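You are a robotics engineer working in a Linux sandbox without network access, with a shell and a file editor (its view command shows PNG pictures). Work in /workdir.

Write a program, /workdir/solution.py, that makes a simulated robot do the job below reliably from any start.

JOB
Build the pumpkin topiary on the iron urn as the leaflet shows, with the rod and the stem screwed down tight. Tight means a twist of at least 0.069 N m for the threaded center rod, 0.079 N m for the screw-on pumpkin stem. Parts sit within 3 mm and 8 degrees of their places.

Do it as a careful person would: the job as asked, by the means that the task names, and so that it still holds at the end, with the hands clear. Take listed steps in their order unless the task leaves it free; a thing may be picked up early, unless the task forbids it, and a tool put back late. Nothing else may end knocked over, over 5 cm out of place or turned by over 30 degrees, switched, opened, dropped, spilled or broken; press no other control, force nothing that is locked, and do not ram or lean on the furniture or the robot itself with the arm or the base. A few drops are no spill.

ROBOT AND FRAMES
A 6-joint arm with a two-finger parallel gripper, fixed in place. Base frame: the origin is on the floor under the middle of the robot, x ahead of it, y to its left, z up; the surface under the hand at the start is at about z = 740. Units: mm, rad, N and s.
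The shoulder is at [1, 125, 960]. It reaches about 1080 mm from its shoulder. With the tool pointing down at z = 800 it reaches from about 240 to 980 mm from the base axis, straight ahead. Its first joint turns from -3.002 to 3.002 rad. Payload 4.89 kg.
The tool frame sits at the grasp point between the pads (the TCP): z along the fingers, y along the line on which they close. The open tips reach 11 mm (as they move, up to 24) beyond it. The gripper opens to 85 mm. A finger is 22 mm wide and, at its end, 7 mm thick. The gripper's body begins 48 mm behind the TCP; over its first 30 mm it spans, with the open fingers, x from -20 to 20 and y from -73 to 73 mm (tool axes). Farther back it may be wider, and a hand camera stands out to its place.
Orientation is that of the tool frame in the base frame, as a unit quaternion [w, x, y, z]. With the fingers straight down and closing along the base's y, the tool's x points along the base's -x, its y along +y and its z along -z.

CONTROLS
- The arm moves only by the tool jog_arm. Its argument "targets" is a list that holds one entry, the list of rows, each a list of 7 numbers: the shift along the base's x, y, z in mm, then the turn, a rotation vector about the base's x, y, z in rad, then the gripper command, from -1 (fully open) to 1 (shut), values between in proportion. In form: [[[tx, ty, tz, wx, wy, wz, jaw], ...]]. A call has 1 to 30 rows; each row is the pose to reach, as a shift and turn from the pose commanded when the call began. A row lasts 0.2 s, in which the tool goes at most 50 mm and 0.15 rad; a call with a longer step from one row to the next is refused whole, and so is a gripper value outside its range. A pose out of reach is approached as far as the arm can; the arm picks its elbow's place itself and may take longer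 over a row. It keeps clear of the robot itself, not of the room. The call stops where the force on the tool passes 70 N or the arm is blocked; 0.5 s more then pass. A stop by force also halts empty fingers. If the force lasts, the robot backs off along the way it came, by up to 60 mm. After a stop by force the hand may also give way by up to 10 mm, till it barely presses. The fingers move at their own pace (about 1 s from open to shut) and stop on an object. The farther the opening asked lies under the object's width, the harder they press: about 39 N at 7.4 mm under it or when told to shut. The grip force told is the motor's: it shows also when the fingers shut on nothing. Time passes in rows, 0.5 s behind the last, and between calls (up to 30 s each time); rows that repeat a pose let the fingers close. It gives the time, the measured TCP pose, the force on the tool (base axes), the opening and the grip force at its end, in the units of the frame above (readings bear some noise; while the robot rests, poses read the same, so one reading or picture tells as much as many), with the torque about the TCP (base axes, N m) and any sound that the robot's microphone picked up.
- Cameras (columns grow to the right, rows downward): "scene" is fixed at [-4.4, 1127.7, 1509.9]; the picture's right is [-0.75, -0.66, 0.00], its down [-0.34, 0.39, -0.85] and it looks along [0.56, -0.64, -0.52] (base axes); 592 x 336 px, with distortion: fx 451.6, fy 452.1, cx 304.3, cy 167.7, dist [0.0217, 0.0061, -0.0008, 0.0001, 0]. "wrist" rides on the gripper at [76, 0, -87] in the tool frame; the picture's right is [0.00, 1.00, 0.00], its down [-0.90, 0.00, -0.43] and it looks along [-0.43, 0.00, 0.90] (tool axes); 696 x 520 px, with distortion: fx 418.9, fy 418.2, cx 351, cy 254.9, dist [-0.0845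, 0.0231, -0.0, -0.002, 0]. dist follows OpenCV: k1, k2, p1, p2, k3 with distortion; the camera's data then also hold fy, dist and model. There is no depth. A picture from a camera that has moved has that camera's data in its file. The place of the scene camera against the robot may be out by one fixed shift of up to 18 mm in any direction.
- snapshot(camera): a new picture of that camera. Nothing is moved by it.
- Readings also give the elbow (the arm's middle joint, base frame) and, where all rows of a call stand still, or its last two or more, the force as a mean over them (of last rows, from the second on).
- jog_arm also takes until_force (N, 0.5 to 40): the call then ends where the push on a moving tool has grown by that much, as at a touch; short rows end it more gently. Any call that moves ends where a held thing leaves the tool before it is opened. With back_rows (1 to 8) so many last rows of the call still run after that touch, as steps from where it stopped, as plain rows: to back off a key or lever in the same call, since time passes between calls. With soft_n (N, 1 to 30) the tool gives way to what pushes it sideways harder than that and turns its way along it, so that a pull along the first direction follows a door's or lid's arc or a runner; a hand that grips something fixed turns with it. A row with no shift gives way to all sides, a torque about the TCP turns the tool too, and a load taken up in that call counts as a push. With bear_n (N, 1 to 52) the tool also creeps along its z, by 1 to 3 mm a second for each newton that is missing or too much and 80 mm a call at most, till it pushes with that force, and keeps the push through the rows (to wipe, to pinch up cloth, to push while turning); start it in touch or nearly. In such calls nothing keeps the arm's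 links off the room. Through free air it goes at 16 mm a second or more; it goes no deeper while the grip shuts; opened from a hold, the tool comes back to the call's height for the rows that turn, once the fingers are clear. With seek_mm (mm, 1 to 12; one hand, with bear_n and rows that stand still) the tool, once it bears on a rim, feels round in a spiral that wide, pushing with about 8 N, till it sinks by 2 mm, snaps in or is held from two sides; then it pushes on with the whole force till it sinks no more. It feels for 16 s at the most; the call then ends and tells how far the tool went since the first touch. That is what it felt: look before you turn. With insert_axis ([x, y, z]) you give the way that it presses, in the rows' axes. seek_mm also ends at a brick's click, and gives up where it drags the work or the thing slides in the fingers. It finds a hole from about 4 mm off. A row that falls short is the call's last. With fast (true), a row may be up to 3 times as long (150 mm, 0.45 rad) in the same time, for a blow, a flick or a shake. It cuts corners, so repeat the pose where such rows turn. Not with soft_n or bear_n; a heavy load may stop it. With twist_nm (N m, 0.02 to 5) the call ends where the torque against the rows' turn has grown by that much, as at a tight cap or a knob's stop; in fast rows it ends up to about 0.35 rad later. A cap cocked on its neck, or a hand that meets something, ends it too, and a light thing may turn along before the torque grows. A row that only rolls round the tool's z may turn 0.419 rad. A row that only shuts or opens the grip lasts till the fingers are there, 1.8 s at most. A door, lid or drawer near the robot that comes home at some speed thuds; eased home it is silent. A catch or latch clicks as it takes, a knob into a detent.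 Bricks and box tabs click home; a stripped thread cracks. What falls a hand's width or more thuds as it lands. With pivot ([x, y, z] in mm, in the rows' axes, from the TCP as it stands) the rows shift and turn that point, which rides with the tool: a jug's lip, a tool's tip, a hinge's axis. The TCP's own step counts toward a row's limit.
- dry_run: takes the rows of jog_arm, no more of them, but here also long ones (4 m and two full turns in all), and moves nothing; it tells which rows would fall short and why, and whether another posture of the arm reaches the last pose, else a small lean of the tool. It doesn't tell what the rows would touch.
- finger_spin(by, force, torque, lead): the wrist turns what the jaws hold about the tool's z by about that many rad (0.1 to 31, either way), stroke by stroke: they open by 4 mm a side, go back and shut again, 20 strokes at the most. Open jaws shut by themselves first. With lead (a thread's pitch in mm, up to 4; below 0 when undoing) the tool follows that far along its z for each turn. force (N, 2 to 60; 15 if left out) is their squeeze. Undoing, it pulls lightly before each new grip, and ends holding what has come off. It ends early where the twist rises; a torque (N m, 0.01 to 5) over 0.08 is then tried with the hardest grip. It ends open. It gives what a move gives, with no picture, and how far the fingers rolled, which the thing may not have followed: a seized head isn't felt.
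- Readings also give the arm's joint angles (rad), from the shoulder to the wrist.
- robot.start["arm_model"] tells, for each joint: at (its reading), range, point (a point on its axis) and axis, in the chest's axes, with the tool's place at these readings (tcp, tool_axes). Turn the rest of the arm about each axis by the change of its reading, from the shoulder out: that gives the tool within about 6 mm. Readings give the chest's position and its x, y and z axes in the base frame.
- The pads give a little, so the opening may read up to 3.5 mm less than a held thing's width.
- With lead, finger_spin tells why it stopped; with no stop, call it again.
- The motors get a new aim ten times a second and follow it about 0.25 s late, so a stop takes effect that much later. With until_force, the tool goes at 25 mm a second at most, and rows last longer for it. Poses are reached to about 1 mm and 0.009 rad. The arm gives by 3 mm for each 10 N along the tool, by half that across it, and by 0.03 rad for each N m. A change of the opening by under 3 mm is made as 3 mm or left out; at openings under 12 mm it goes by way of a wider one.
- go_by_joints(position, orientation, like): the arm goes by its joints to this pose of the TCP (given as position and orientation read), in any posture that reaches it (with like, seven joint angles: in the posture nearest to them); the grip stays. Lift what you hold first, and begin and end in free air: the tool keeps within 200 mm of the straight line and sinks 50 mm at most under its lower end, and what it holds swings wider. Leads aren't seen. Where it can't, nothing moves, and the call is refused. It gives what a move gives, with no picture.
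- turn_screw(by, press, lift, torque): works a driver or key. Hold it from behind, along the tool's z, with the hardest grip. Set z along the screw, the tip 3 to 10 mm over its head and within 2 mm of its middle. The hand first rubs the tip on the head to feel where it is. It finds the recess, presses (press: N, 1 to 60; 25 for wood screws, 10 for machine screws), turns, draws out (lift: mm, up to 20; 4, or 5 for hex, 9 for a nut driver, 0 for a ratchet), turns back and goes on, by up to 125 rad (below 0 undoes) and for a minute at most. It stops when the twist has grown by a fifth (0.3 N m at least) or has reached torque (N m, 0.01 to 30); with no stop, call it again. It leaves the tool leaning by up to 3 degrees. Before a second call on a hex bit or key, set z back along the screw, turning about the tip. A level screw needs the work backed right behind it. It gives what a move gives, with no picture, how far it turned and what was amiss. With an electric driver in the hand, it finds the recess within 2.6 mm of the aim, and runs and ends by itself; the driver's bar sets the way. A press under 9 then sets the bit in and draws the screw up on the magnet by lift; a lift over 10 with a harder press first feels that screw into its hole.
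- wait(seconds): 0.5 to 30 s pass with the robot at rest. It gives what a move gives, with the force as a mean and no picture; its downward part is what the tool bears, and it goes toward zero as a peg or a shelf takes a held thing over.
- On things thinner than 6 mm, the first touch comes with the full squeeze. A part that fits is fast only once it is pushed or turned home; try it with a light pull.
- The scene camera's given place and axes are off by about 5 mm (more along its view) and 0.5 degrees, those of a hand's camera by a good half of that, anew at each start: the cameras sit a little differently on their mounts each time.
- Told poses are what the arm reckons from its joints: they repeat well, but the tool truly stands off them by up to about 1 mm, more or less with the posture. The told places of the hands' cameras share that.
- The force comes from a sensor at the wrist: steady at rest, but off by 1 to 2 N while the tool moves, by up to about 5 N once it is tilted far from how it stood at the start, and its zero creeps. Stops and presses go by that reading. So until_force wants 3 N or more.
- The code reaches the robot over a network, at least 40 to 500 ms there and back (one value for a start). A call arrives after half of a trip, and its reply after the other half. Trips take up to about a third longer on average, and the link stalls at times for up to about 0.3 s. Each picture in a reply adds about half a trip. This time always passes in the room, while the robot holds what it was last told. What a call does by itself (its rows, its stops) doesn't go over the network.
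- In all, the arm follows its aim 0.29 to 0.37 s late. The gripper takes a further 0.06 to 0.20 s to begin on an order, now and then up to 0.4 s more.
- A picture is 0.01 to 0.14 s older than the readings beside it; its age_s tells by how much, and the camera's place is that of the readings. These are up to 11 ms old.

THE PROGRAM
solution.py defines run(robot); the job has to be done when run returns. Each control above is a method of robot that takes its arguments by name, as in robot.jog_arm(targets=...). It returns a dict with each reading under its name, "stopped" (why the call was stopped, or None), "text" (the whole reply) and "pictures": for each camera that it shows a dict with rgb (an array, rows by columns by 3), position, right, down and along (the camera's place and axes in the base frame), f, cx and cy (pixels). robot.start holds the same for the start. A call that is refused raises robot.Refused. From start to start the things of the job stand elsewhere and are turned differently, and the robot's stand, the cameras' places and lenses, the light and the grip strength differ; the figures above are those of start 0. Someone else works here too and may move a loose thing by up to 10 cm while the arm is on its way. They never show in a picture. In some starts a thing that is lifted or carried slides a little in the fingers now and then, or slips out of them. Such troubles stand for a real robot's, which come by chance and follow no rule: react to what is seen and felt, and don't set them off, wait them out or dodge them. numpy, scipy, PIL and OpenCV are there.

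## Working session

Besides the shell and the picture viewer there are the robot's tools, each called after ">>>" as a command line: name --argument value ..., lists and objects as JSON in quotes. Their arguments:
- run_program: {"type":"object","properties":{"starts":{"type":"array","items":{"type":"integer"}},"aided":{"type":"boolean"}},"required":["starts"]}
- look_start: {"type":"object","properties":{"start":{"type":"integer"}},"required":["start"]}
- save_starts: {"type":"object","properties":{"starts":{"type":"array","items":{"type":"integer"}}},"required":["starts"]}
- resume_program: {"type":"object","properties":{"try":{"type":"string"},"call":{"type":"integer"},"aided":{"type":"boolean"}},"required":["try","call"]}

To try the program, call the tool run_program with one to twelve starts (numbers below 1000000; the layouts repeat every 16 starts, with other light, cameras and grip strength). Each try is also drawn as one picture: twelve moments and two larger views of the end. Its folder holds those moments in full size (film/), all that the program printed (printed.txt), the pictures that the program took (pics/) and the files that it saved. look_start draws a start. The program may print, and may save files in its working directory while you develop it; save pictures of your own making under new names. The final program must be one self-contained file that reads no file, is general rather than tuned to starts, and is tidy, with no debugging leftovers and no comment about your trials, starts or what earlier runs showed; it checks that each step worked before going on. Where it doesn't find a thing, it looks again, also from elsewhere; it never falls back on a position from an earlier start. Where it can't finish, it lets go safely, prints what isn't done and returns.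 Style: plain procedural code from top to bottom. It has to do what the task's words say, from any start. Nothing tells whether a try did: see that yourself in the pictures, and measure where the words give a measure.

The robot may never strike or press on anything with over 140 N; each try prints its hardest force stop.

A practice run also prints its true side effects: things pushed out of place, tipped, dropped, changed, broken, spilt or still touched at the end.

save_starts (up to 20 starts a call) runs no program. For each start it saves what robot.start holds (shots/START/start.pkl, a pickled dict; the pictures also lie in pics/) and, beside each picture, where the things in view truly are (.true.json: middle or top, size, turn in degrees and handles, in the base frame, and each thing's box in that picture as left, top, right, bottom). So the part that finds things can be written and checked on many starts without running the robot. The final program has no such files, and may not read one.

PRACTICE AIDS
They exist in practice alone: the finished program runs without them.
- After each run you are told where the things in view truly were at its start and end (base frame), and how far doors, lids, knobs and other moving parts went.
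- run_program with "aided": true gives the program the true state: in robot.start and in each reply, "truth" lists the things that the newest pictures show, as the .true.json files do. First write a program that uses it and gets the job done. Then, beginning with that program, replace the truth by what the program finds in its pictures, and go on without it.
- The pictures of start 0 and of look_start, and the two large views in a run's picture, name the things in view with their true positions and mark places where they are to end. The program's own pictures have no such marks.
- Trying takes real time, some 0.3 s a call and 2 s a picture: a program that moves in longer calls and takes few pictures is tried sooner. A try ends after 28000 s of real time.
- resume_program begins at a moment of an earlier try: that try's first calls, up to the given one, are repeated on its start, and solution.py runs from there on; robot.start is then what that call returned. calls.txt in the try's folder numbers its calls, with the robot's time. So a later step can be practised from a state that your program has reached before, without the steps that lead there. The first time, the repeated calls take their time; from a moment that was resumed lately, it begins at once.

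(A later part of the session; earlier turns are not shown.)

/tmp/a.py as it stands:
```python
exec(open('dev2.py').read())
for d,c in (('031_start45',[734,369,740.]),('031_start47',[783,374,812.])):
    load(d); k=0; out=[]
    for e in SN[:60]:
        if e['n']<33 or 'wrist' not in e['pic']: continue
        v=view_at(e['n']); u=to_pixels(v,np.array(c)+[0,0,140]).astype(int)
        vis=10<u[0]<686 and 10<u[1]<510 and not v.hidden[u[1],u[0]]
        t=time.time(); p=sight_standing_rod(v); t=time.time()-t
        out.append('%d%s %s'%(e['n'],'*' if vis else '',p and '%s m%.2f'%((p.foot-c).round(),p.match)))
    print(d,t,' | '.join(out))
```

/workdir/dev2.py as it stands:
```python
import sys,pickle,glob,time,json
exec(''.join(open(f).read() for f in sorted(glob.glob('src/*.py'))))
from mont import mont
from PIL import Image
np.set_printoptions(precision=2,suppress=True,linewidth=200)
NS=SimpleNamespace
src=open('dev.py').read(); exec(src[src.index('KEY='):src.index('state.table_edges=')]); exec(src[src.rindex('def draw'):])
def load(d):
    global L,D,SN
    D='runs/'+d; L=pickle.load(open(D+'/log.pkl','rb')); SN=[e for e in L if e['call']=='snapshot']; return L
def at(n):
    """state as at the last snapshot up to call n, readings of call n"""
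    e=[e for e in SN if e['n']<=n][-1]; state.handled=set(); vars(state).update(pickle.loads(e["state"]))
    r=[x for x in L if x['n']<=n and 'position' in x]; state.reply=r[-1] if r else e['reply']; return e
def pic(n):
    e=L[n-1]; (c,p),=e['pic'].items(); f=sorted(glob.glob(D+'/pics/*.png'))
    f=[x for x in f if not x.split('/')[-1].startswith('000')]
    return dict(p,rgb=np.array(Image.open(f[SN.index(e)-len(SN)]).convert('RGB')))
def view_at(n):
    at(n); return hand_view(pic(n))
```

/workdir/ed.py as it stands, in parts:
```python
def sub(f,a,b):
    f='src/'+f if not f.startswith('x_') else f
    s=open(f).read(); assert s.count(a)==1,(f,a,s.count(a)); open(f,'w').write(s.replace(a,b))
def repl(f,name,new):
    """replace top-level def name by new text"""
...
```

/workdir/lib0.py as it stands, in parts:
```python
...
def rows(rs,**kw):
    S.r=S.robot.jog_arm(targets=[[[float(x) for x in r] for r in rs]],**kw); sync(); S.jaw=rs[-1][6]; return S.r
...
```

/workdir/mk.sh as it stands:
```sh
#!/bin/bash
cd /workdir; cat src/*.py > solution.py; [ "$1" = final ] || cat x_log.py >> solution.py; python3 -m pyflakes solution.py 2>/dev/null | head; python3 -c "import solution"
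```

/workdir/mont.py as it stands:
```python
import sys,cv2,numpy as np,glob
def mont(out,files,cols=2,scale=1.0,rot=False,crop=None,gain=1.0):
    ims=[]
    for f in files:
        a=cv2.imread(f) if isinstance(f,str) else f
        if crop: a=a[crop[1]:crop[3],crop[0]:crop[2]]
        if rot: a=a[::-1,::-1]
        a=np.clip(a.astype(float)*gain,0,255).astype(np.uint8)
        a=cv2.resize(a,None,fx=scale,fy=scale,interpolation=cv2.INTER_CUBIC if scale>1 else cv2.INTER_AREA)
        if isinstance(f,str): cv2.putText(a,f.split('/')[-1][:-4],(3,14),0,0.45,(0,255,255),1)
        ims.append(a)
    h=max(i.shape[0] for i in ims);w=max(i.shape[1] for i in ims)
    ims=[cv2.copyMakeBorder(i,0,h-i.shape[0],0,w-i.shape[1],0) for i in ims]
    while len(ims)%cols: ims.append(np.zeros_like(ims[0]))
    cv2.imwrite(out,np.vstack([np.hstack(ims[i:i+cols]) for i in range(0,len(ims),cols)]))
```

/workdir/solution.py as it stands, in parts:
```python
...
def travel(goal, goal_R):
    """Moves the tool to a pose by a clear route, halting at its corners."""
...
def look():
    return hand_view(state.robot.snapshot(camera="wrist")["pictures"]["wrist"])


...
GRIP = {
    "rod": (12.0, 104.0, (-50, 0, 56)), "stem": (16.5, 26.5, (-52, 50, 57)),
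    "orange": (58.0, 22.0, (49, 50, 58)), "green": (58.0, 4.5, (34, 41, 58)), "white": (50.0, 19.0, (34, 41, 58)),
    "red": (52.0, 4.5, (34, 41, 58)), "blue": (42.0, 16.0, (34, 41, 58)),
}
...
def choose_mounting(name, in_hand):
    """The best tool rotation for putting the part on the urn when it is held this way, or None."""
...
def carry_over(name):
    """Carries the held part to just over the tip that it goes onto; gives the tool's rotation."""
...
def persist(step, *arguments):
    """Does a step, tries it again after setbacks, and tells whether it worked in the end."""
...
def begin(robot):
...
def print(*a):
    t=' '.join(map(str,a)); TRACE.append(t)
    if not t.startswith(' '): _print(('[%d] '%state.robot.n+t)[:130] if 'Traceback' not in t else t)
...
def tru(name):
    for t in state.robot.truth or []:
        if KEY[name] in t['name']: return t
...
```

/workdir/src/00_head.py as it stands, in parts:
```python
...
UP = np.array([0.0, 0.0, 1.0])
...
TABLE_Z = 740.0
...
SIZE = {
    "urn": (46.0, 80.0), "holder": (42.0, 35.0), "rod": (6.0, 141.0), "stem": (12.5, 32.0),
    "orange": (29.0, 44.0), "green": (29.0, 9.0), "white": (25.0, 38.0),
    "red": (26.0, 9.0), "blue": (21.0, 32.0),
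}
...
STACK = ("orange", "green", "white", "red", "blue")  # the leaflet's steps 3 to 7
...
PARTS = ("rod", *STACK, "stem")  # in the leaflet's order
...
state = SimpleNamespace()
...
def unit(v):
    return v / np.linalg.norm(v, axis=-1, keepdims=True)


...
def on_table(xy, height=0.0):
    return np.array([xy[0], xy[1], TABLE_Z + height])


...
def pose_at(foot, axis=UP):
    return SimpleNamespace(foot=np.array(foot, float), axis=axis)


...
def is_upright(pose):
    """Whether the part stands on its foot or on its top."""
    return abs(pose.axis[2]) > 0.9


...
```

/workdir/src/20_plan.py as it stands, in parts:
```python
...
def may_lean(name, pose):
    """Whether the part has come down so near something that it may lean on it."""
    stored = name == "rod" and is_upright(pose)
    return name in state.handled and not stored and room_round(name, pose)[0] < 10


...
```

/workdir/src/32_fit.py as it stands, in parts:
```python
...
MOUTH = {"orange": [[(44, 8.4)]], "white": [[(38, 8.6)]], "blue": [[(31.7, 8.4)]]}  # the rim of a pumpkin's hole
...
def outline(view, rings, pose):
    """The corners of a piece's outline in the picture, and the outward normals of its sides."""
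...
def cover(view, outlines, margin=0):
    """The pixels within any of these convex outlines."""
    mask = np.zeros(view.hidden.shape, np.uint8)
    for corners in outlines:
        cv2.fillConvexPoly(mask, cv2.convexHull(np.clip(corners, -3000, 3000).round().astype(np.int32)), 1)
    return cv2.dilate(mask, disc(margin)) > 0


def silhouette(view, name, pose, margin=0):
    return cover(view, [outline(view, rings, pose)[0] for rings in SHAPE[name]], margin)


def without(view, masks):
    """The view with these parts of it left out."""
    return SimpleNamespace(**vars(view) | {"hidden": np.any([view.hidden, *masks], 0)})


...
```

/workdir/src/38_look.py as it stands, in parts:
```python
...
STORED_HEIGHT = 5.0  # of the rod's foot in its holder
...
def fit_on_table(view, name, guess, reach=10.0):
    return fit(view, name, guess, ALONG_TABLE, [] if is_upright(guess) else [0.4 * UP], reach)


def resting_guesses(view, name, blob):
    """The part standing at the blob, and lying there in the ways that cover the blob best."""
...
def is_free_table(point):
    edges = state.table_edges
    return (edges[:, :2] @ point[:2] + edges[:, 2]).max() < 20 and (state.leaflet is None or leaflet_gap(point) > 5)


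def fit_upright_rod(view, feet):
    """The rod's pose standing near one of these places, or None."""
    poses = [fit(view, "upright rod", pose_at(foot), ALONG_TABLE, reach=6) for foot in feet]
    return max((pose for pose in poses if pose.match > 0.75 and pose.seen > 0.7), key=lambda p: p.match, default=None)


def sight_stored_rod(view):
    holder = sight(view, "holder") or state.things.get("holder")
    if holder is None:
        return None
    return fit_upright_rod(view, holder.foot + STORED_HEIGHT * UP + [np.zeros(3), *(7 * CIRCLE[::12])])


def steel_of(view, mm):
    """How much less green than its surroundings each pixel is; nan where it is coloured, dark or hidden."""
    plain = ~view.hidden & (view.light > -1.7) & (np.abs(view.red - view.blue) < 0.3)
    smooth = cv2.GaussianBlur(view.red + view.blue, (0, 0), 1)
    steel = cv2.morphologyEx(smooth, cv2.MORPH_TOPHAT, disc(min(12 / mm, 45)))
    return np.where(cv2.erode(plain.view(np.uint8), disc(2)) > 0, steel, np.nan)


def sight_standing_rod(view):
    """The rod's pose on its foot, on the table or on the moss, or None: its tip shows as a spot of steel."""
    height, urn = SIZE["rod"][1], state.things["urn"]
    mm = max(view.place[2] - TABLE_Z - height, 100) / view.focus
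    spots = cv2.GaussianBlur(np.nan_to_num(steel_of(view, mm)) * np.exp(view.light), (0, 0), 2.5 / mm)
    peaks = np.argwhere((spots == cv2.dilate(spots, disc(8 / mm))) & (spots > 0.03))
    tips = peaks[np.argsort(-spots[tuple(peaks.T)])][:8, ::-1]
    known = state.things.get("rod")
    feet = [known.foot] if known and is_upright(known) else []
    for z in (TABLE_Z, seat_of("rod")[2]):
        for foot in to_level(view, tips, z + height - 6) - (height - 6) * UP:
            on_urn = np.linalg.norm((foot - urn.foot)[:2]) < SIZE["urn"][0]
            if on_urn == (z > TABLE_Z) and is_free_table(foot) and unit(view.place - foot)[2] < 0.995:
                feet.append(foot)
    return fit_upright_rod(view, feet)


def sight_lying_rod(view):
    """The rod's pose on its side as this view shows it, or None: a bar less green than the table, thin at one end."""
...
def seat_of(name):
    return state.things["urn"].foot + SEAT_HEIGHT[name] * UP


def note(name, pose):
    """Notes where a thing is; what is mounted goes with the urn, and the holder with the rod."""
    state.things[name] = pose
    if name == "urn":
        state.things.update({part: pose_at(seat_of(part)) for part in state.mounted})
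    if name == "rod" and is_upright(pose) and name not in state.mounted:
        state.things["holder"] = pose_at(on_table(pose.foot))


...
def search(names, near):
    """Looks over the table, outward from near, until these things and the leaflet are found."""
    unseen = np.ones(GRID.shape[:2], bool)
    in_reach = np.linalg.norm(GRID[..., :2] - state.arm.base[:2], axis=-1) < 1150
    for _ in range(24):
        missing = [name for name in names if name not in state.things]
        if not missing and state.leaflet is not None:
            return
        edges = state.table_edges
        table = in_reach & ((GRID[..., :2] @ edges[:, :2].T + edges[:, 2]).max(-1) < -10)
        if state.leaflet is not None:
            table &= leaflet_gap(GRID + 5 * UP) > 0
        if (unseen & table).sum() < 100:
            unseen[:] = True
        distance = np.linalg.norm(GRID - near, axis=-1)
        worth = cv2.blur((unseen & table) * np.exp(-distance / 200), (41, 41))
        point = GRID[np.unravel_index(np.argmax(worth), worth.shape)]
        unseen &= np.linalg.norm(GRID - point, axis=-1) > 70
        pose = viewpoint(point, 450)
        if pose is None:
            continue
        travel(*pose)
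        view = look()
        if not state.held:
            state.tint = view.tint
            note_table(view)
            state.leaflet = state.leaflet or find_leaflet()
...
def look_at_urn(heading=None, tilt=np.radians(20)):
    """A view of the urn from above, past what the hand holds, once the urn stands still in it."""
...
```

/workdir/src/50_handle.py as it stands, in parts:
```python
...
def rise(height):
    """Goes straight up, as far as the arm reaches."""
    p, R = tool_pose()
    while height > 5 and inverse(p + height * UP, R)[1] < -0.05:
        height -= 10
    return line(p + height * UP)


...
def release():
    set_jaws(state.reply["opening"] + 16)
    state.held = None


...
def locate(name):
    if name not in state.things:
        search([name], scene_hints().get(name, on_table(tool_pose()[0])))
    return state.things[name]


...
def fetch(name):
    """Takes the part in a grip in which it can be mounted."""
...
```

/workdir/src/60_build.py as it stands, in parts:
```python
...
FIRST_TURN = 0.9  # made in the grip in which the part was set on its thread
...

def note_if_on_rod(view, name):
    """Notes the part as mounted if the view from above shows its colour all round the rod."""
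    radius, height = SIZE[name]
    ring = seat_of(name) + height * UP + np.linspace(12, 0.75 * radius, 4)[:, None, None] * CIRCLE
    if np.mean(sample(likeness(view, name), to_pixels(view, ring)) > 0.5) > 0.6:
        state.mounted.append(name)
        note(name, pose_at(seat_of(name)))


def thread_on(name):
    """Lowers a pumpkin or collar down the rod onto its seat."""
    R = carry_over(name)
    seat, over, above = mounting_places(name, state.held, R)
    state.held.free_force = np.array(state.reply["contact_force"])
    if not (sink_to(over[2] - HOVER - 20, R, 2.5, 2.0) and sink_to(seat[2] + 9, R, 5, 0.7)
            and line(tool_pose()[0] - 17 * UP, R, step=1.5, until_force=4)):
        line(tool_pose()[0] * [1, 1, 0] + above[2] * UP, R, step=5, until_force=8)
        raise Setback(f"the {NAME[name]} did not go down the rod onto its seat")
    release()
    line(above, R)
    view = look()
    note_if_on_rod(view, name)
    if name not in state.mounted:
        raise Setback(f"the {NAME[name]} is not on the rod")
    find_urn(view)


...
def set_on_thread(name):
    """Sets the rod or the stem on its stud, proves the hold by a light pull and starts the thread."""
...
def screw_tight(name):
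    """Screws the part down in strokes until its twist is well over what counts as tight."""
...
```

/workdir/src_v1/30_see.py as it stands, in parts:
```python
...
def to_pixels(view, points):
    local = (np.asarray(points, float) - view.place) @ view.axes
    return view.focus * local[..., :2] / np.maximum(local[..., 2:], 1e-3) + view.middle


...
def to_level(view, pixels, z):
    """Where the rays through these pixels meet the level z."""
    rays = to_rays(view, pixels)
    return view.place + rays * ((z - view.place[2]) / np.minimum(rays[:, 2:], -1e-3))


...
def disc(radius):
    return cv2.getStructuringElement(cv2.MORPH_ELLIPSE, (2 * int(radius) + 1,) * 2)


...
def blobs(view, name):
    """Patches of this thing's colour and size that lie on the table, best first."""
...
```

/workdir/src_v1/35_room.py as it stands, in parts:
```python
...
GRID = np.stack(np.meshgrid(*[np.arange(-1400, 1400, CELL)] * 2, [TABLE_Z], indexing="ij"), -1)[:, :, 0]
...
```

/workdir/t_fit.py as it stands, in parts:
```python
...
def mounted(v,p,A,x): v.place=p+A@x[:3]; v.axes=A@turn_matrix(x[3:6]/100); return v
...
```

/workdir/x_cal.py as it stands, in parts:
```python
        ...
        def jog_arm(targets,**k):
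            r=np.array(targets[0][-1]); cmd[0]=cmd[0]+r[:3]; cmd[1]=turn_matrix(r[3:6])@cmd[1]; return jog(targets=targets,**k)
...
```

```bash
cd /workdir && cat > /tmp/e.py <<'E'
from ed import *
repl('38_look.py','sight_standing_rod','''
def sight_standing_rod(view):
    """The rod's pose on its foot, on the moss or on the table, or None: its tip shows as a spot of steel."""
    tip, moss = SIZE["rod"][1] - 6, seat_of("rod")
    mm = max(view.place[2] - TABLE_Z - tip, 100) / view.focus
    spots = cv2.GaussianBlur(np.nan_to_num(steel_of(view, mm)) * np.exp(view.light), (0, 0), 2.5 / mm)
    peaks = np.argwhere((spots == cv2.dilate(spots, disc(8 / mm))) & (spots > 0.03))
    pixels = peaks[np.argsort(-spots[tuple(peaks.T)])][:8, ::-1]
    high, low = (to_level(view, pixels, z + tip) - tip * UP for z in (moss[2], TABLE_Z))
    feet = np.where(np.linalg.norm(high - moss, axis=1, keepdims=True) < SIZE["urn"][0] - 4, high, low)
    feet = [foot for foot in feet if is_free_table(foot) and unit(view.place - foot)[2] < 0.995]
    known = state.things.get("rod")
    return fit_upright_rod(view, feet + ([known.foot] if known and is_upright(known) else []))
''')
repl('38_look.py','sight','''
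def past_others(view, name):
    """The view without the urn and the other parts, for a part that may have fallen next to one of its colour."""
    bowl = cover(view, [outline(view, [(35, 25), (70, 47), (77, 47)], state.things["urn"])[0]])
    others = [other for other in PARTS if other != name and other in state.things]
    return without(view, [bowl] + [silhouette(view, other, state.things[other], 1) for other in others])


def sight(view, name):
    """The thing's pose on the table as this view shows it, or None."""
    fallen = name in state.handled and "urn" in state.things
    if name == "rod":
        pose = sight_stored_rod(view)
        return pose if pose or not fallen else sight_lying_rod(past_others(view, name)) or sight_standing_rod(view)
    if fallen:
        view = past_others(view, name)
    found = [blob for blob in blobs(view, name) if is_free_table(on_table(blob.point, 5))][:3]
    if name == "holder":
        return next((pose_at(on_table(blob.point)) for blob in found if blob.size > 0.65 and blob.around > 0.45), None)
    poses = [fit_on_table(view, name, guess) for blob in found for guess in resting_guesses(view, name, blob)]
    clear = [pose for pose in poses if pose.match > (0.72 if name == "stem" else 0.62) and pose.seen > 0.6]
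    rough = [pose for pose in poses if pose.match > 0.35 and pose.seen > 0.35 and may_lean(name, pose)]
    return max(clear or rough, key=lambda pose: pose.match + 0.1 * (is_upright(pose) and name in MOUTH), default=None)
''')
sub('38_look.py','''    if name == "rod" and is_upright(pose) and name not in state.mounted:''','''    if name == "rod" and is_upright(pose) and abs(pose.foot[2] - TABLE_Z - STORED_HEIGHT) < 1:''')
sub('38_look.py','''    unseen = np.ones(GRID.shape[:2], bool)
''','''    unseen, untried = np.ones((2, *GRID.shape[:2]), bool)
''')
sub('38_look.py','''        if (unseen & table).sum() < 100:
            unseen[:] = True
''','''        if (unseen & untried & table).sum() < 100:
            unseen[:], untried[:] = True, True
''')
sub('38_look.py','''        point = GRID[np.unravel_index(np.argmax(worth), worth.shape)]
        unseen &= np.linalg.norm(GRID - point, axis=-1) > 70
''','''        point = GRID[np.unravel_index(np.argmax(worth * untried), worth.shape)]
        untried &= np.linalg.norm(GRID - point, axis=-1) > 80
''')
sub('20_plan.py','''    stored = name == "rod" and is_upright(pose)
    return name in state.handled and not stored and''','''    standing = name == "rod" and is_upright(pose)
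    return name in state.handled and not standing and''')
repl('60_build.py','mount','''
def look_for_lost(name):
    """A part that has slipped over the urn may have come down in its place."""
    if name in STACK:
        note_if_on_rod(look_at_urn(tilt=np.radians(9)), name)
    elif name == "rod" and np.linalg.norm(locate(name).foot - seat_of(name)) < 4:
        note_mounted(name)


def mount(name):
    if name not in state.things and not state.held:
        look_for_lost(name)
    if name not in state.mounted:
        if not state.held:
            fetch(name)
        if name in STACK:
            thread_on(name)
        else:
            set_on_thread(name)
    if name not in STACK:
        screw_tight(name)
''')
sub('60_build.py','''def note_if_on_rod(''','''def note_mounted(name):
    state.mounted.append(name)
    state.turned = 0.0
    note(name, pose_at(seat_of(name)))


def note_if_on_rod(''')
sub('60_build.py','''> 0.6:
        state.mounted.append(name)
        note(name, pose_at(seat_of(name)))
''','''> 0.6:
        note_mounted(name)
''')
sub('60_build.py','''    release()
    state.mounted.append(name)
    note(name, pose_at(seat_of(name)))
    rise(55)''','''    release()
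    note_mounted(name)
    state.turned = FIRST_TURN
    rise(55)''')
E
PYTHONPATH=. python3 /tmp/e.py; sed -i 's/p=sight_standing_rod(v)/p=sight(v,"rod")/; s/SN\[:60\]/SN[:40]/' /tmp/a.py; python3 /tmp/a.py
```

```text
031_start45 0.46638035774230957 39* [-1.  4.  0.] m0.78 | 41 None | 43* [ 1. -0.  0.] m0.90 | 46 None | 49* [-2. -1.  0.] m0.93 | 51 None | 54 None | 56* [-1. -1.  0.] m0.93 | 58* [-1. -1.  0.] m0.93 | 60* [-1. -1.  0.] m0.93 | 62* [-1. -1.  0.] m0.90 | 64* [-1. -1.  0.] m0.88 | 66* [-1. -1.  0.] m0.93 | 68* [-1. -1.  0.] m0.90 | 70* [-1. -1.  0.] m0.90 | 72* [-1. -1.  0.] m0.90 | 74* None | 76* [-1. -1.  0.] m0.93 | 78* [-1. -1.  0.] m0.85 | 80* [-1. -1.  0.] m0.93 | 82* [-1. -1.  0.] m0.90 | 84* [-1. -1.  0.] m0.90 | 86* [-1. -1.  0.] m0.93 | 88* [-1. -1.  0.] m0.90 | 94* [ 0. -1.  0.] m0.86 | 96 None | 99 None
031_start47 0.486285924911499 38* None | 40 None | 42 None | 44* None | 47 None | 50 None | 52 None | 54* [-0. -1.  0.] m0.83 | 56* [-1. -1.  0.] m0.82 | 58* [-0. -1.  0.] m0.83 | 60* [-0. -1.  0.] m0.84 | 62* [-0. -1.  0.] m0.81 | 64* [-0. -1.  0.] m0.82 | 66* [-0. -1.  0.] m0.80 | 68* [-0. -1.  0.] m0.83 | 70* [-0. -1.  0.] m0.86 | 72* [-0. -1.  0.] m0.86 | 74* [-0. -1.  0.] m0.82 | 76* [-0. -1.  0.] m0.80 | 78* [-0. -1.  0.] m0.79 | 80* [-0. -1.  0.] m0.79 | 82* [-0. -1.  0.] m0.76 | 84* [-1. -1.  0.] m0.80 | 86* [-1. -1.  0.] m0.79 | 92* [-1. -0.  0.] m0.79 | 94 None | 97* None
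```

```bash
cd /workdir && cat > x_drop2.py <<'E'

# dev: repeated drops along real carry paths
_rng=np.random.default_rng(); _plan={'left':None}
_send=send
def send(rows,**o):
    if state.held and _plan['left'] is not None and not o:
        k=_plan['left']
        if k<=len(rows):
            _plan['left']=None
            jaw=float(np.clip(1-2*(GRIP[state.held.name][0]+25)/85.2,-1,1))
            t=[[*map(float,s),*map(float,w),jaw if i>=k-3 else 1.0] for i,(s,w) in enumerate(rows[:k])]
            state.robot.jog_arm(targets=[t+t[-1:]]); state.reply=state.robot.jog_arm(targets=[[[0,0,0,0,0,0,1.0]]])
            state.reply=state.robot.wait(seconds=2); look(); t=tru(state.held.name)
            print('  DROP',state.held.name,k,state.reply['position'],t and (t['centre'],t['tilt'],'from urn %.0f'%np.linalg.norm(np.subtract(t['centre'],state.things['urn'].foot)[:2]))); return 'dropped'
        _plan['left']-=len(rows)
    return _send(rows,**o)
def _get(name):
    if name not in state.things and not state.held: look_for_lost(name)
    if name not in state.mounted and not state.held: fetch(name)
def _attempt(step,*a):
    try: step(*a)
    except (Setback,state.robot.Refused) as s:
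        print((' ' if 'dropped' in str(s) else '')+f'setback: {s}'); return False
    return True
def _try(step,*a):
    for _ in range(3):
        if _attempt(step,*a): return True
        _attempt(recover)
    return False
def _cycle(name,home):
    R=choose_mounting(name,state.held)
    travel(home+65*UP-R@state.held.foot,R)
    _plan['left']=int(_rng.integers(2,13))
    carry_over(name)
def screw_tight(name): pass
def _run(robot):
    begin(robot); persist(survey); persist(calibrate)
    for name in PARTS[1:]: persist(clear_the_way,name)
    homes={n:on_table(state.things[n].foot) for n in PARTS}
    for name in PARTS:
        for k in range(COUNTS[name]):
            if not _try(_get,name): print('LOST',name); return
            if name in state.mounted: break
            if not _attempt(_cycle,name,homes[name]): _attempt(recover)
            _plan['left']=None
        if not any(COUNTS[n] for n in PARTS[PARTS.index(name)+1:]):
            print('END',_try(_get,name)); return
        if not _try(mount,name): print('LOST',name); return
E
./mk.sh && cat x_drop2.py >> solution.py && echo "COUNTS=dict.fromkeys(PARTS,0)|{'rod':8}" >> solution.py && python3 -c "import solution"
```

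```text
(no output)
```

>>> run_program --starts '[49,50,51,52,53,54]' --aided true

```text
start 49: the program ran to its end; ended at 476 s after 221 calls; force stops 0; side effects: none; picture: runs/032_start49/film.png
truly, at the start (base frame, mm): cast iron urn middle [624.0, 531.0, 780.0], turned 105.0 degrees; large orange stacking pumpkin middle [817.0, 699.0, 762.0], turned -25.0 degrees; green leaf collar middle [774.0, 480.0, 744.0], turned 58.0 degrees; medium white stacking pumpkin middle [809.0, 269.0, 759.0], turned -163.0 degrees; red leaf collar middle [565.0, 308.0, 744.0], turned -50.0 degrees; small blue stacking pumpkin middle [759.0, 578.0, 756.0], turned -75.0 degrees; threaded center rod middle [720.0, 287.0, 815.0], turned -71.0 degrees; screw-on pumpkin stem middle [648.0, 437.0, 750.0], turned -147.0 degrees; rod holder middle [720.0, 287.0, 757.0], turned -71.0 degrees
truly, at the end (base frame, mm): cast iron urn middle [543.0, 520.0, 780.0], turned 103.0 degrees; large orange stacking pumpkin middle [817.0, 699.0, 762.0], turned -25.0 degrees; green leaf collar middle [774.0, 480.0, 744.0], turned 58.0 degrees; medium white stacking pumpkin middle [809.0, 269.0, 759.0], turned -163.0 degrees; red leaf collar middle [565.0, 308.0, 744.0], turned -50.0 degrees; small blue stacking pumpkin middle [759.0, 578.0, 756.0], turned -75.0 degrees; threaded center rod middle [736.0, 218.0, 766.0], turned 13.0 degrees; screw-on pumpkin stem middle [649.0, 435.0, 750.0], turned -90.0 degrees; rod holder middle [720.0, 287.0, 757.0], turned -71.0 degrees; topiary leaflet middle [986.0, 372.0, 873.0], turned -93.0 degrees
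[132] setback: the center rod could not be taken
[175] setback: the center rod could not be taken
[218] setback: the center rod could not be taken
[221] LOST rod

start 50: the program ran to its end; ended at 988 s after 501 calls; force stops 0; side effects: none; picture: runs/032_start50/film.png
truly, at the start (base frame, mm): cast iron urn middle [719.0, -323.0, 780.0], turned 177.0 degrees; large orange stacking pumpkin middle [922.0, -162.0, 762.0], turned 139.0 degrees; green leaf collar middle [494.0, -523.0, 744.0], turned 52.0 degrees; medium white stacking pumpkin middle [668.0, -624.0, 759.0], turned 42.0 degrees; red leaf collar middle [575.0, -260.0, 744.0], turned -127.0 degrees; small blue stacking pumpkin middle [658.0, -185.0, 756.0], turned -99.0 degrees; threaded center rod middle [673.0, -466.0, 815.0], turned -136.0 degrees; screw-on pumpkin stem middle [509.0, -400.0, 750.0], turned 0.0 degrees
truly, at the end (base frame, mm): cast iron urn middle [719.0, -323.0, 780.0], turned 177.0 degrees; large orange stacking pumpkin middle [922.0, -162.0, 762.0], turned 139.0 degrees; green leaf collar middle [494.0, -523.0, 744.0], turned 52.0 degrees; medium white stacking pumpkin middle [668.0, -624.0, 759.0], turned 42.0 degrees; red leaf collar middle [575.0, -260.0, 744.0], turned -127.0 degrees; small blue stacking pumpkin middle [658.0, -185.0, 756.0], turned -99.0 degrees; threaded center rod middle [647.0, -465.0, 836.0], turned -125.0 degrees; screw-on pumpkin stem middle [509.0, -400.0, 750.0], turned 0.0 degrees; topiary leaflet middle [975.0, -451.0, 873.0], turned -130.0 degrees; rod holder middle [672.0, -466.0, 757.0], turned -137.0 degrees
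[236] setback: the center rod could not be taken
[331] setback: the center rod could not be taken
[498] setback: the center rod could not be taken
[501] LOST rod

start 51: the program ran to its end; ended at 936 s after 458 calls; force stops 0; side effects: none; picture: runs/032_start51/film.png
truly, at the start (base frame, mm): cast iron urn middle [511.0, 432.0, 780.0], turned -122.0 degrees; large orange stacking pumpkin middle [622.0, 570.0, 762.0], turned -142.0 degrees; green leaf collar middle [637.0, 172.0, 744.0], turned 16.0 degrees; medium white stacking pumpkin middle [548.0, 270.0, 759.0], turned -80.0 degrees; red leaf collar middle [833.0, 620.0, 744.0], turned 35.0 degrees; small blue stacking pumpkin middle [673.0, 387.0, 756.0], turned -108.0 degrees; threaded center rod middle [689.0, 266.0, 815.0], turned -97.0 degrees; screw-on pumpkin stem middle [531.0, 165.0, 750.0], turned -61.0 degrees
truly, at the end (base frame, mm): cast iron urn middle [511.0, 432.0, 780.0], turned -122.0 degrees; large orange stacking pumpkin middle [622.0, 570.0, 762.0], turned -142.0 degrees; green leaf collar middle [637.0, 172.0, 744.0], turned 16.0 degrees; medium white stacking pumpkin middle [548.0, 270.0, 759.0], turned -80.0 degrees; red leaf collar middle [833.0, 620.0, 744.0], turned 35.0 degrees; small blue stacking pumpkin middle [692.0, 386.0, 756.0], turned -76.0 degrees; threaded center rod middle [701.0, 275.0, 835.0], turned 161.0 degrees; screw-on pumpkin stem middle [531.0, 165.0, 750.0], turned -61.0 degrees
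[290] setback: not found: center rod
[346] setback: not found: center rod
[455] setback: not found: center rod
[458] LOST rod

start 52: the program ran to its end; ended at 1214 s after 599 calls; force stops 0; side effects: none; picture: runs/032_start52/film.png
truly, at the start (base frame, mm): cast iron urn middle [524.0, 262.0, 780.0], turned -111.0 degrees; large orange stacking pumpkin middle [633.0, 563.0, 762.0], turned 40.0 degrees; green leaf collar middle [674.0, -2.0, 744.0], turned 133.0 degrees; medium white stacking pumpkin middle [757.0, 286.0, 759.0], turned -68.0 degrees; red leaf collar middle [675.0, 316.0, 744.0], turned 108.0 degrees; small blue stacking pumpkin middle [611.0, 464.0, 756.0], turned -52.0 degrees; threaded center rod middle [752.0, 132.0, 815.0], turned -110.0 degrees; screw-on pumpkin stem middle [605.0, 111.0, 750.0], turned 89.0 degrees; rod holder middle [752.0, 132.0, 757.0], turned -110.0 degrees
truly, at the end (base frame, mm): cast iron urn middle [470.0, 276.0, 780.0], turned -113.0 degrees; large orange stacking pumpkin middle [633.0, 563.0, 762.0], turned 40.0 degrees; green leaf collar middle [674.0, -2.0, 744.0], turned 133.0 degrees; medium white stacking pumpkin middle [757.0, 286.0, 759.0], turned -68.0 degrees; red leaf collar middle [675.0, 316.0, 744.0], turned 108.0 degrees; small blue stacking pumpkin middle [611.0, 464.0, 756.0], turned -52.0 degrees; threaded center rod middle [766.0, 106.0, 835.0], turned 53.0 degrees; screw-on pumpkin stem middle [605.0, 111.0, 750.0], turned 89.0 degrees; rod holder middle [753.0, 132.0, 757.0], turned -110.0 degrees; topiary leaflet middle [942.0, 216.0, 873.0], turned -86.0 degrees
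[331] setback: the center rod could not be taken
[462] setback: not found: center rod
[596] setback: the center rod could not be taken
[599] LOST rod

start 53: the program ran to its end; ended at 520 s after 254 calls; force stops 0; side effects: topiary rod is still touched; picture: runs/032_start53/film.png
truly, at the start (base frame, mm): cast iron urn middle [823.0, 343.0, 780.0], turned 171.0 degrees; large orange stacking pumpkin middle [714.0, 529.0, 762.0], turned -99.0 degrees; green leaf collar middle [701.0, 362.0, 744.0], turned -170.0 degrees; medium white stacking pumpkin middle [711.0, 65.0, 759.0], turned -41.0 degrees; red leaf collar middle [638.0, 199.0, 744.0], turned -96.0 degrees; small blue stacking pumpkin middle [728.0, 270.0, 756.0], turned -98.0 degrees; threaded center rod middle [868.0, 174.0, 815.0], turned -91.0 degrees; screw-on pumpkin stem middle [942.0, 240.0, 750.0], turned -77.0 degrees
truly, at the end (base frame, mm): cast iron urn middle [823.0, 343.0, 780.0], turned 171.0 degrees; large orange stacking pumpkin middle [714.0, 529.0, 762.0], turned -99.0 degrees; green leaf collar middle [701.0, 362.0, 744.0], turned -170.0 degrees; medium white stacking pumpkin middle [711.0, 65.0, 759.0], turned -41.0 degrees; red leaf collar middle [638.0, 199.0, 744.0], turned -96.0 degrees; small blue stacking pumpkin middle [728.0, 270.0, 756.0], turned -98.0 degrees; threaded center rod middle [579.0, 447.0, 806.0], turned -75.0 degrees; screw-on pumpkin stem middle [975.0, 218.0, 750.0], turned 5.0 degrees; rod holder middle [868.0, 173.0, 757.0], turned -91.0 degrees
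[76] setback: the pose is out of reach
[78] setback: the pose is out of reach
[80] setback: the pose is out of reach
[82] setback: the pose is out of reach
[121] setback: the center rod did not come up
[186] setback: the center rod did not come up
[254] END True

start 54: the program ran to its end; ended at 499 s after 197 calls; force stops 0; side effects: none; picture: runs/032_start54/film.png
truly, at the start (base frame, mm): cast iron urn middle [731.0, 350.0, 780.0], turned -70.0 degrees; large orange stacking pumpkin middle [838.0, 493.0, 762.0], turned -175.0 degrees; green leaf collar middle [802.0, -8.0, 744.0], turned 21.0 degrees; medium white stacking pumpkin middle [617.0, 219.0, 759.0], turned 131.0 degrees; red leaf collar middle [743.0, 499.0, 744.0], turned -34.0 degrees; small blue stacking pumpkin middle [653.0, 472.0, 756.0], turned 163.0 degrees; threaded center rod middle [713.0, 92.0, 815.0], turned -111.0 degrees; screw-on pumpkin stem middle [853.0, 320.0, 750.0], turned 21.0 degrees
truly, at the end (base frame, mm): cast iron urn middle [731.0, 350.0, 780.0], turned -70.0 degrees; large orange stacking pumpkin middle [838.0, 493.0, 762.0], turned -175.0 degrees; green leaf collar middle [802.0, -8.0, 744.0], turned 21.0 degrees; medium white stacking pumpkin middle [617.0, 219.0, 759.0], turned 131.0 degrees; red leaf collar middle [743.0, 499.0, 744.0], turned -34.0 degrees; small blue stacking pumpkin middle [653.0, 472.0, 756.0], turned 163.0 degrees; threaded center rod middle [824.0, 190.0, 746.0], turned -120.0 degrees; screw-on pumpkin stem middle [853.0, 320.0, 750.0], turned 21.0 degrees; rod holder middle [713.0, 92.0, 757.0], turned -111.0 degrees; topiary leaflet middle [995.0, 268.0, 873.0], turned -90.0 degrees
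[89] setback: the center rod could not be taken
[140] setback: the center rod could not be taken
[194] setback: the center rod could not be taken
[197] LOST rod
```

```bash
cd /workdir && for s in 49 50 51 52 53 54; do echo == $s; grep "DROP" runs/032_start$s/trace.txt | sed 's/  DROP rod//' | tr '\n' ';'; echo; done; cat > /tmp/a.py <<'E'
exec(open('dev2.py').read())
ims=[]
for s in (49,50,51,52,54):
    load('032_start%d'%s); k=0
    t=[t for e in L for t in e.get('truth') or [] if 'threaded' in t['name']][-1]; print(t); c=np.array(t['centre'])
    got=[]
    for e in SN[::-1][:25]:
        if 'wrist' not in e['pic']: continue
        v=view_at(e['n']); u=to_pixels(v,c).astype(int)
        if 100<u[0]<600 and 80<u[1]<400 and all(np.linalg.norm(v.place-g)>60 for g in got):
            got.append(v.place); r=int(110*v.focus/np.linalg.norm(v.place-c)); r=min(r,300)
            im=cv2.copyMakeBorder(v.rgb.clip(0,255).astype(np.uint8),300,300,300,300,0)
            ims.append(cv2.resize(im[u[1]+300-r:u[1]+300+r,u[0]+300-r:u[0]+300+r],(320,320))); k+=1; print(s,e['n'],e['stack'])
        if k==2: break
    while k<2: ims.append(np.zeros((320,320,3),np.uint8)); k+=1
Image.fromarray(np.vstack([np.hstack(ims[0::2]),np.hstack(ims[1::2])])).save('v/a.png')
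E
python3 /tmp/a.py
```

```text
== 49
 11 [596.3, 503.0, 991.3] ([626.0, 533.0, 746.0], 90, 'from urn 84'); 3 [698.1, 335.9, 935.3] ([736.0, 218.0, 766.0], 110, 'from urn 359');
== 50
 3 [706.3, -416.4, 954.2] ([647.0, -465.0, 836.0], 22, 'from urn 160');
== 51
 3 [656.0, 317.9, 944.4] ([717.0, 365.0, 746.0], 90, 'from urn 218'); 8 [566.3, 373.4, 980.0] ([625.0, 448.0, 746.0], 90, 'from urn 116'); 11 [542.0, 425.8, 1011.3] ([608.0, 378.0, 750.0], 86, 'from urn 112'); 3 [639.2, 316.9, 935.2] ([703.0, 276.0, 836.0], 16, 'from urn 248');
== 52
 11 [555.6, 276.2, 998.7] ([599.0, 258.0, 810.0], 0, 'from urn 130'); 8 [607.7, 244.0, 983.4] ([600.0, 158.0, 746.0], 90, 'from urn 175'); 9 [587.0, 226.1, 979.2] ([591.0, 302.0, 746.0], 90, 'from urn 123'); 10 [554.3, 280.4, 987.7] ([581.0, 168.0, 746.0], 90, 'from urn 155'); 5 [673.5, 187.6, 960.7] ([658.0, 231.0, 746.0], 90, 'from urn 193'); 2 [703.5, 173.9, 939.5] ([766.0, 106.0, 835.0], 26, 'from urn 341');
== 53
 2 [865.0, 211.7, 939.7] ([879.0, 273.0, 746.0], 90, 'from urn 90'); 9 [817.3, 305.8, 986.1] ([921.0, 329.0, 746.0], 90, 'from urn 99'); 9 [801.6, 318.9, 1011.4] ([971.0, 257.0, 746.0], 90, 'from urn 171'); 2 [804.7, 322.0, 995.1] ([928.0, 467.0, 746.0], 90, 'from urn 162');
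== 54
 9 [752.6, 290.1, 984.6] ([824.0, 190.0, 746.0], 90, 'from urn 186');
{'name': 'threaded center rod', 'centre': [736.0, 218.0, 766.0], 'size': [12.0, 12.0, 141.0], 'yaw': 13.0, 'tilt': 110, 'foot_top_z': [736.0, 797.0]}
49 218 ['sight_again', 'g', 'search', 'look']
49 216 ['take', 'g', 'sight_again', 'look']
{'name': 'threaded center rod', 'centre': [647.0, -465.0, 836.0], 'size': [12.0, 12.0, 141.0], 'yaw': -125.0, 'tilt': 22, 'foot_top_z': [767.0, 904.0]}
50 498 ['sight_again', 'g', 'search', 'look']
50 493 ['sight_again', 'g', 'search', 'look']
{'name': 'threaded center rod', 'centre': [701.0, 275.0, 835.0], 'size': [12.0, 12.0, 141.0], 'yaw': 161.0, 'tilt': 14, 'foot_top_z': [765.0, 906.0]}
51 451 ['sight_again', 'g', 'search', 'look']
51 446 ['sight_again', 'g', 'search', 'look']
{'name': 'threaded center rod', 'centre': [766.0, 106.0, 835.0], 'size': [12.0, 12.0, 141.0], 'yaw': 53.0, 'tilt': 26, 'foot_top_z': [768.0, 901.0]}
52 596 ['sight_again', 'g', 'search', 'look']
52 594 ['take', 'g', 'sight_again', 'look']
{'name': 'threaded center rod', 'centre': [824.0, 190.0, 746.0], 'size': [12.0, 12.0, 141.0], 'yaw': -120.0, 'tilt': 90, 'foot_top_z': [738.0, 754.0]}
54 194 ['sight_again', 'g', 'search', 'look']
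54 192 ['take', 'g', 'sight_again', 'look']
```

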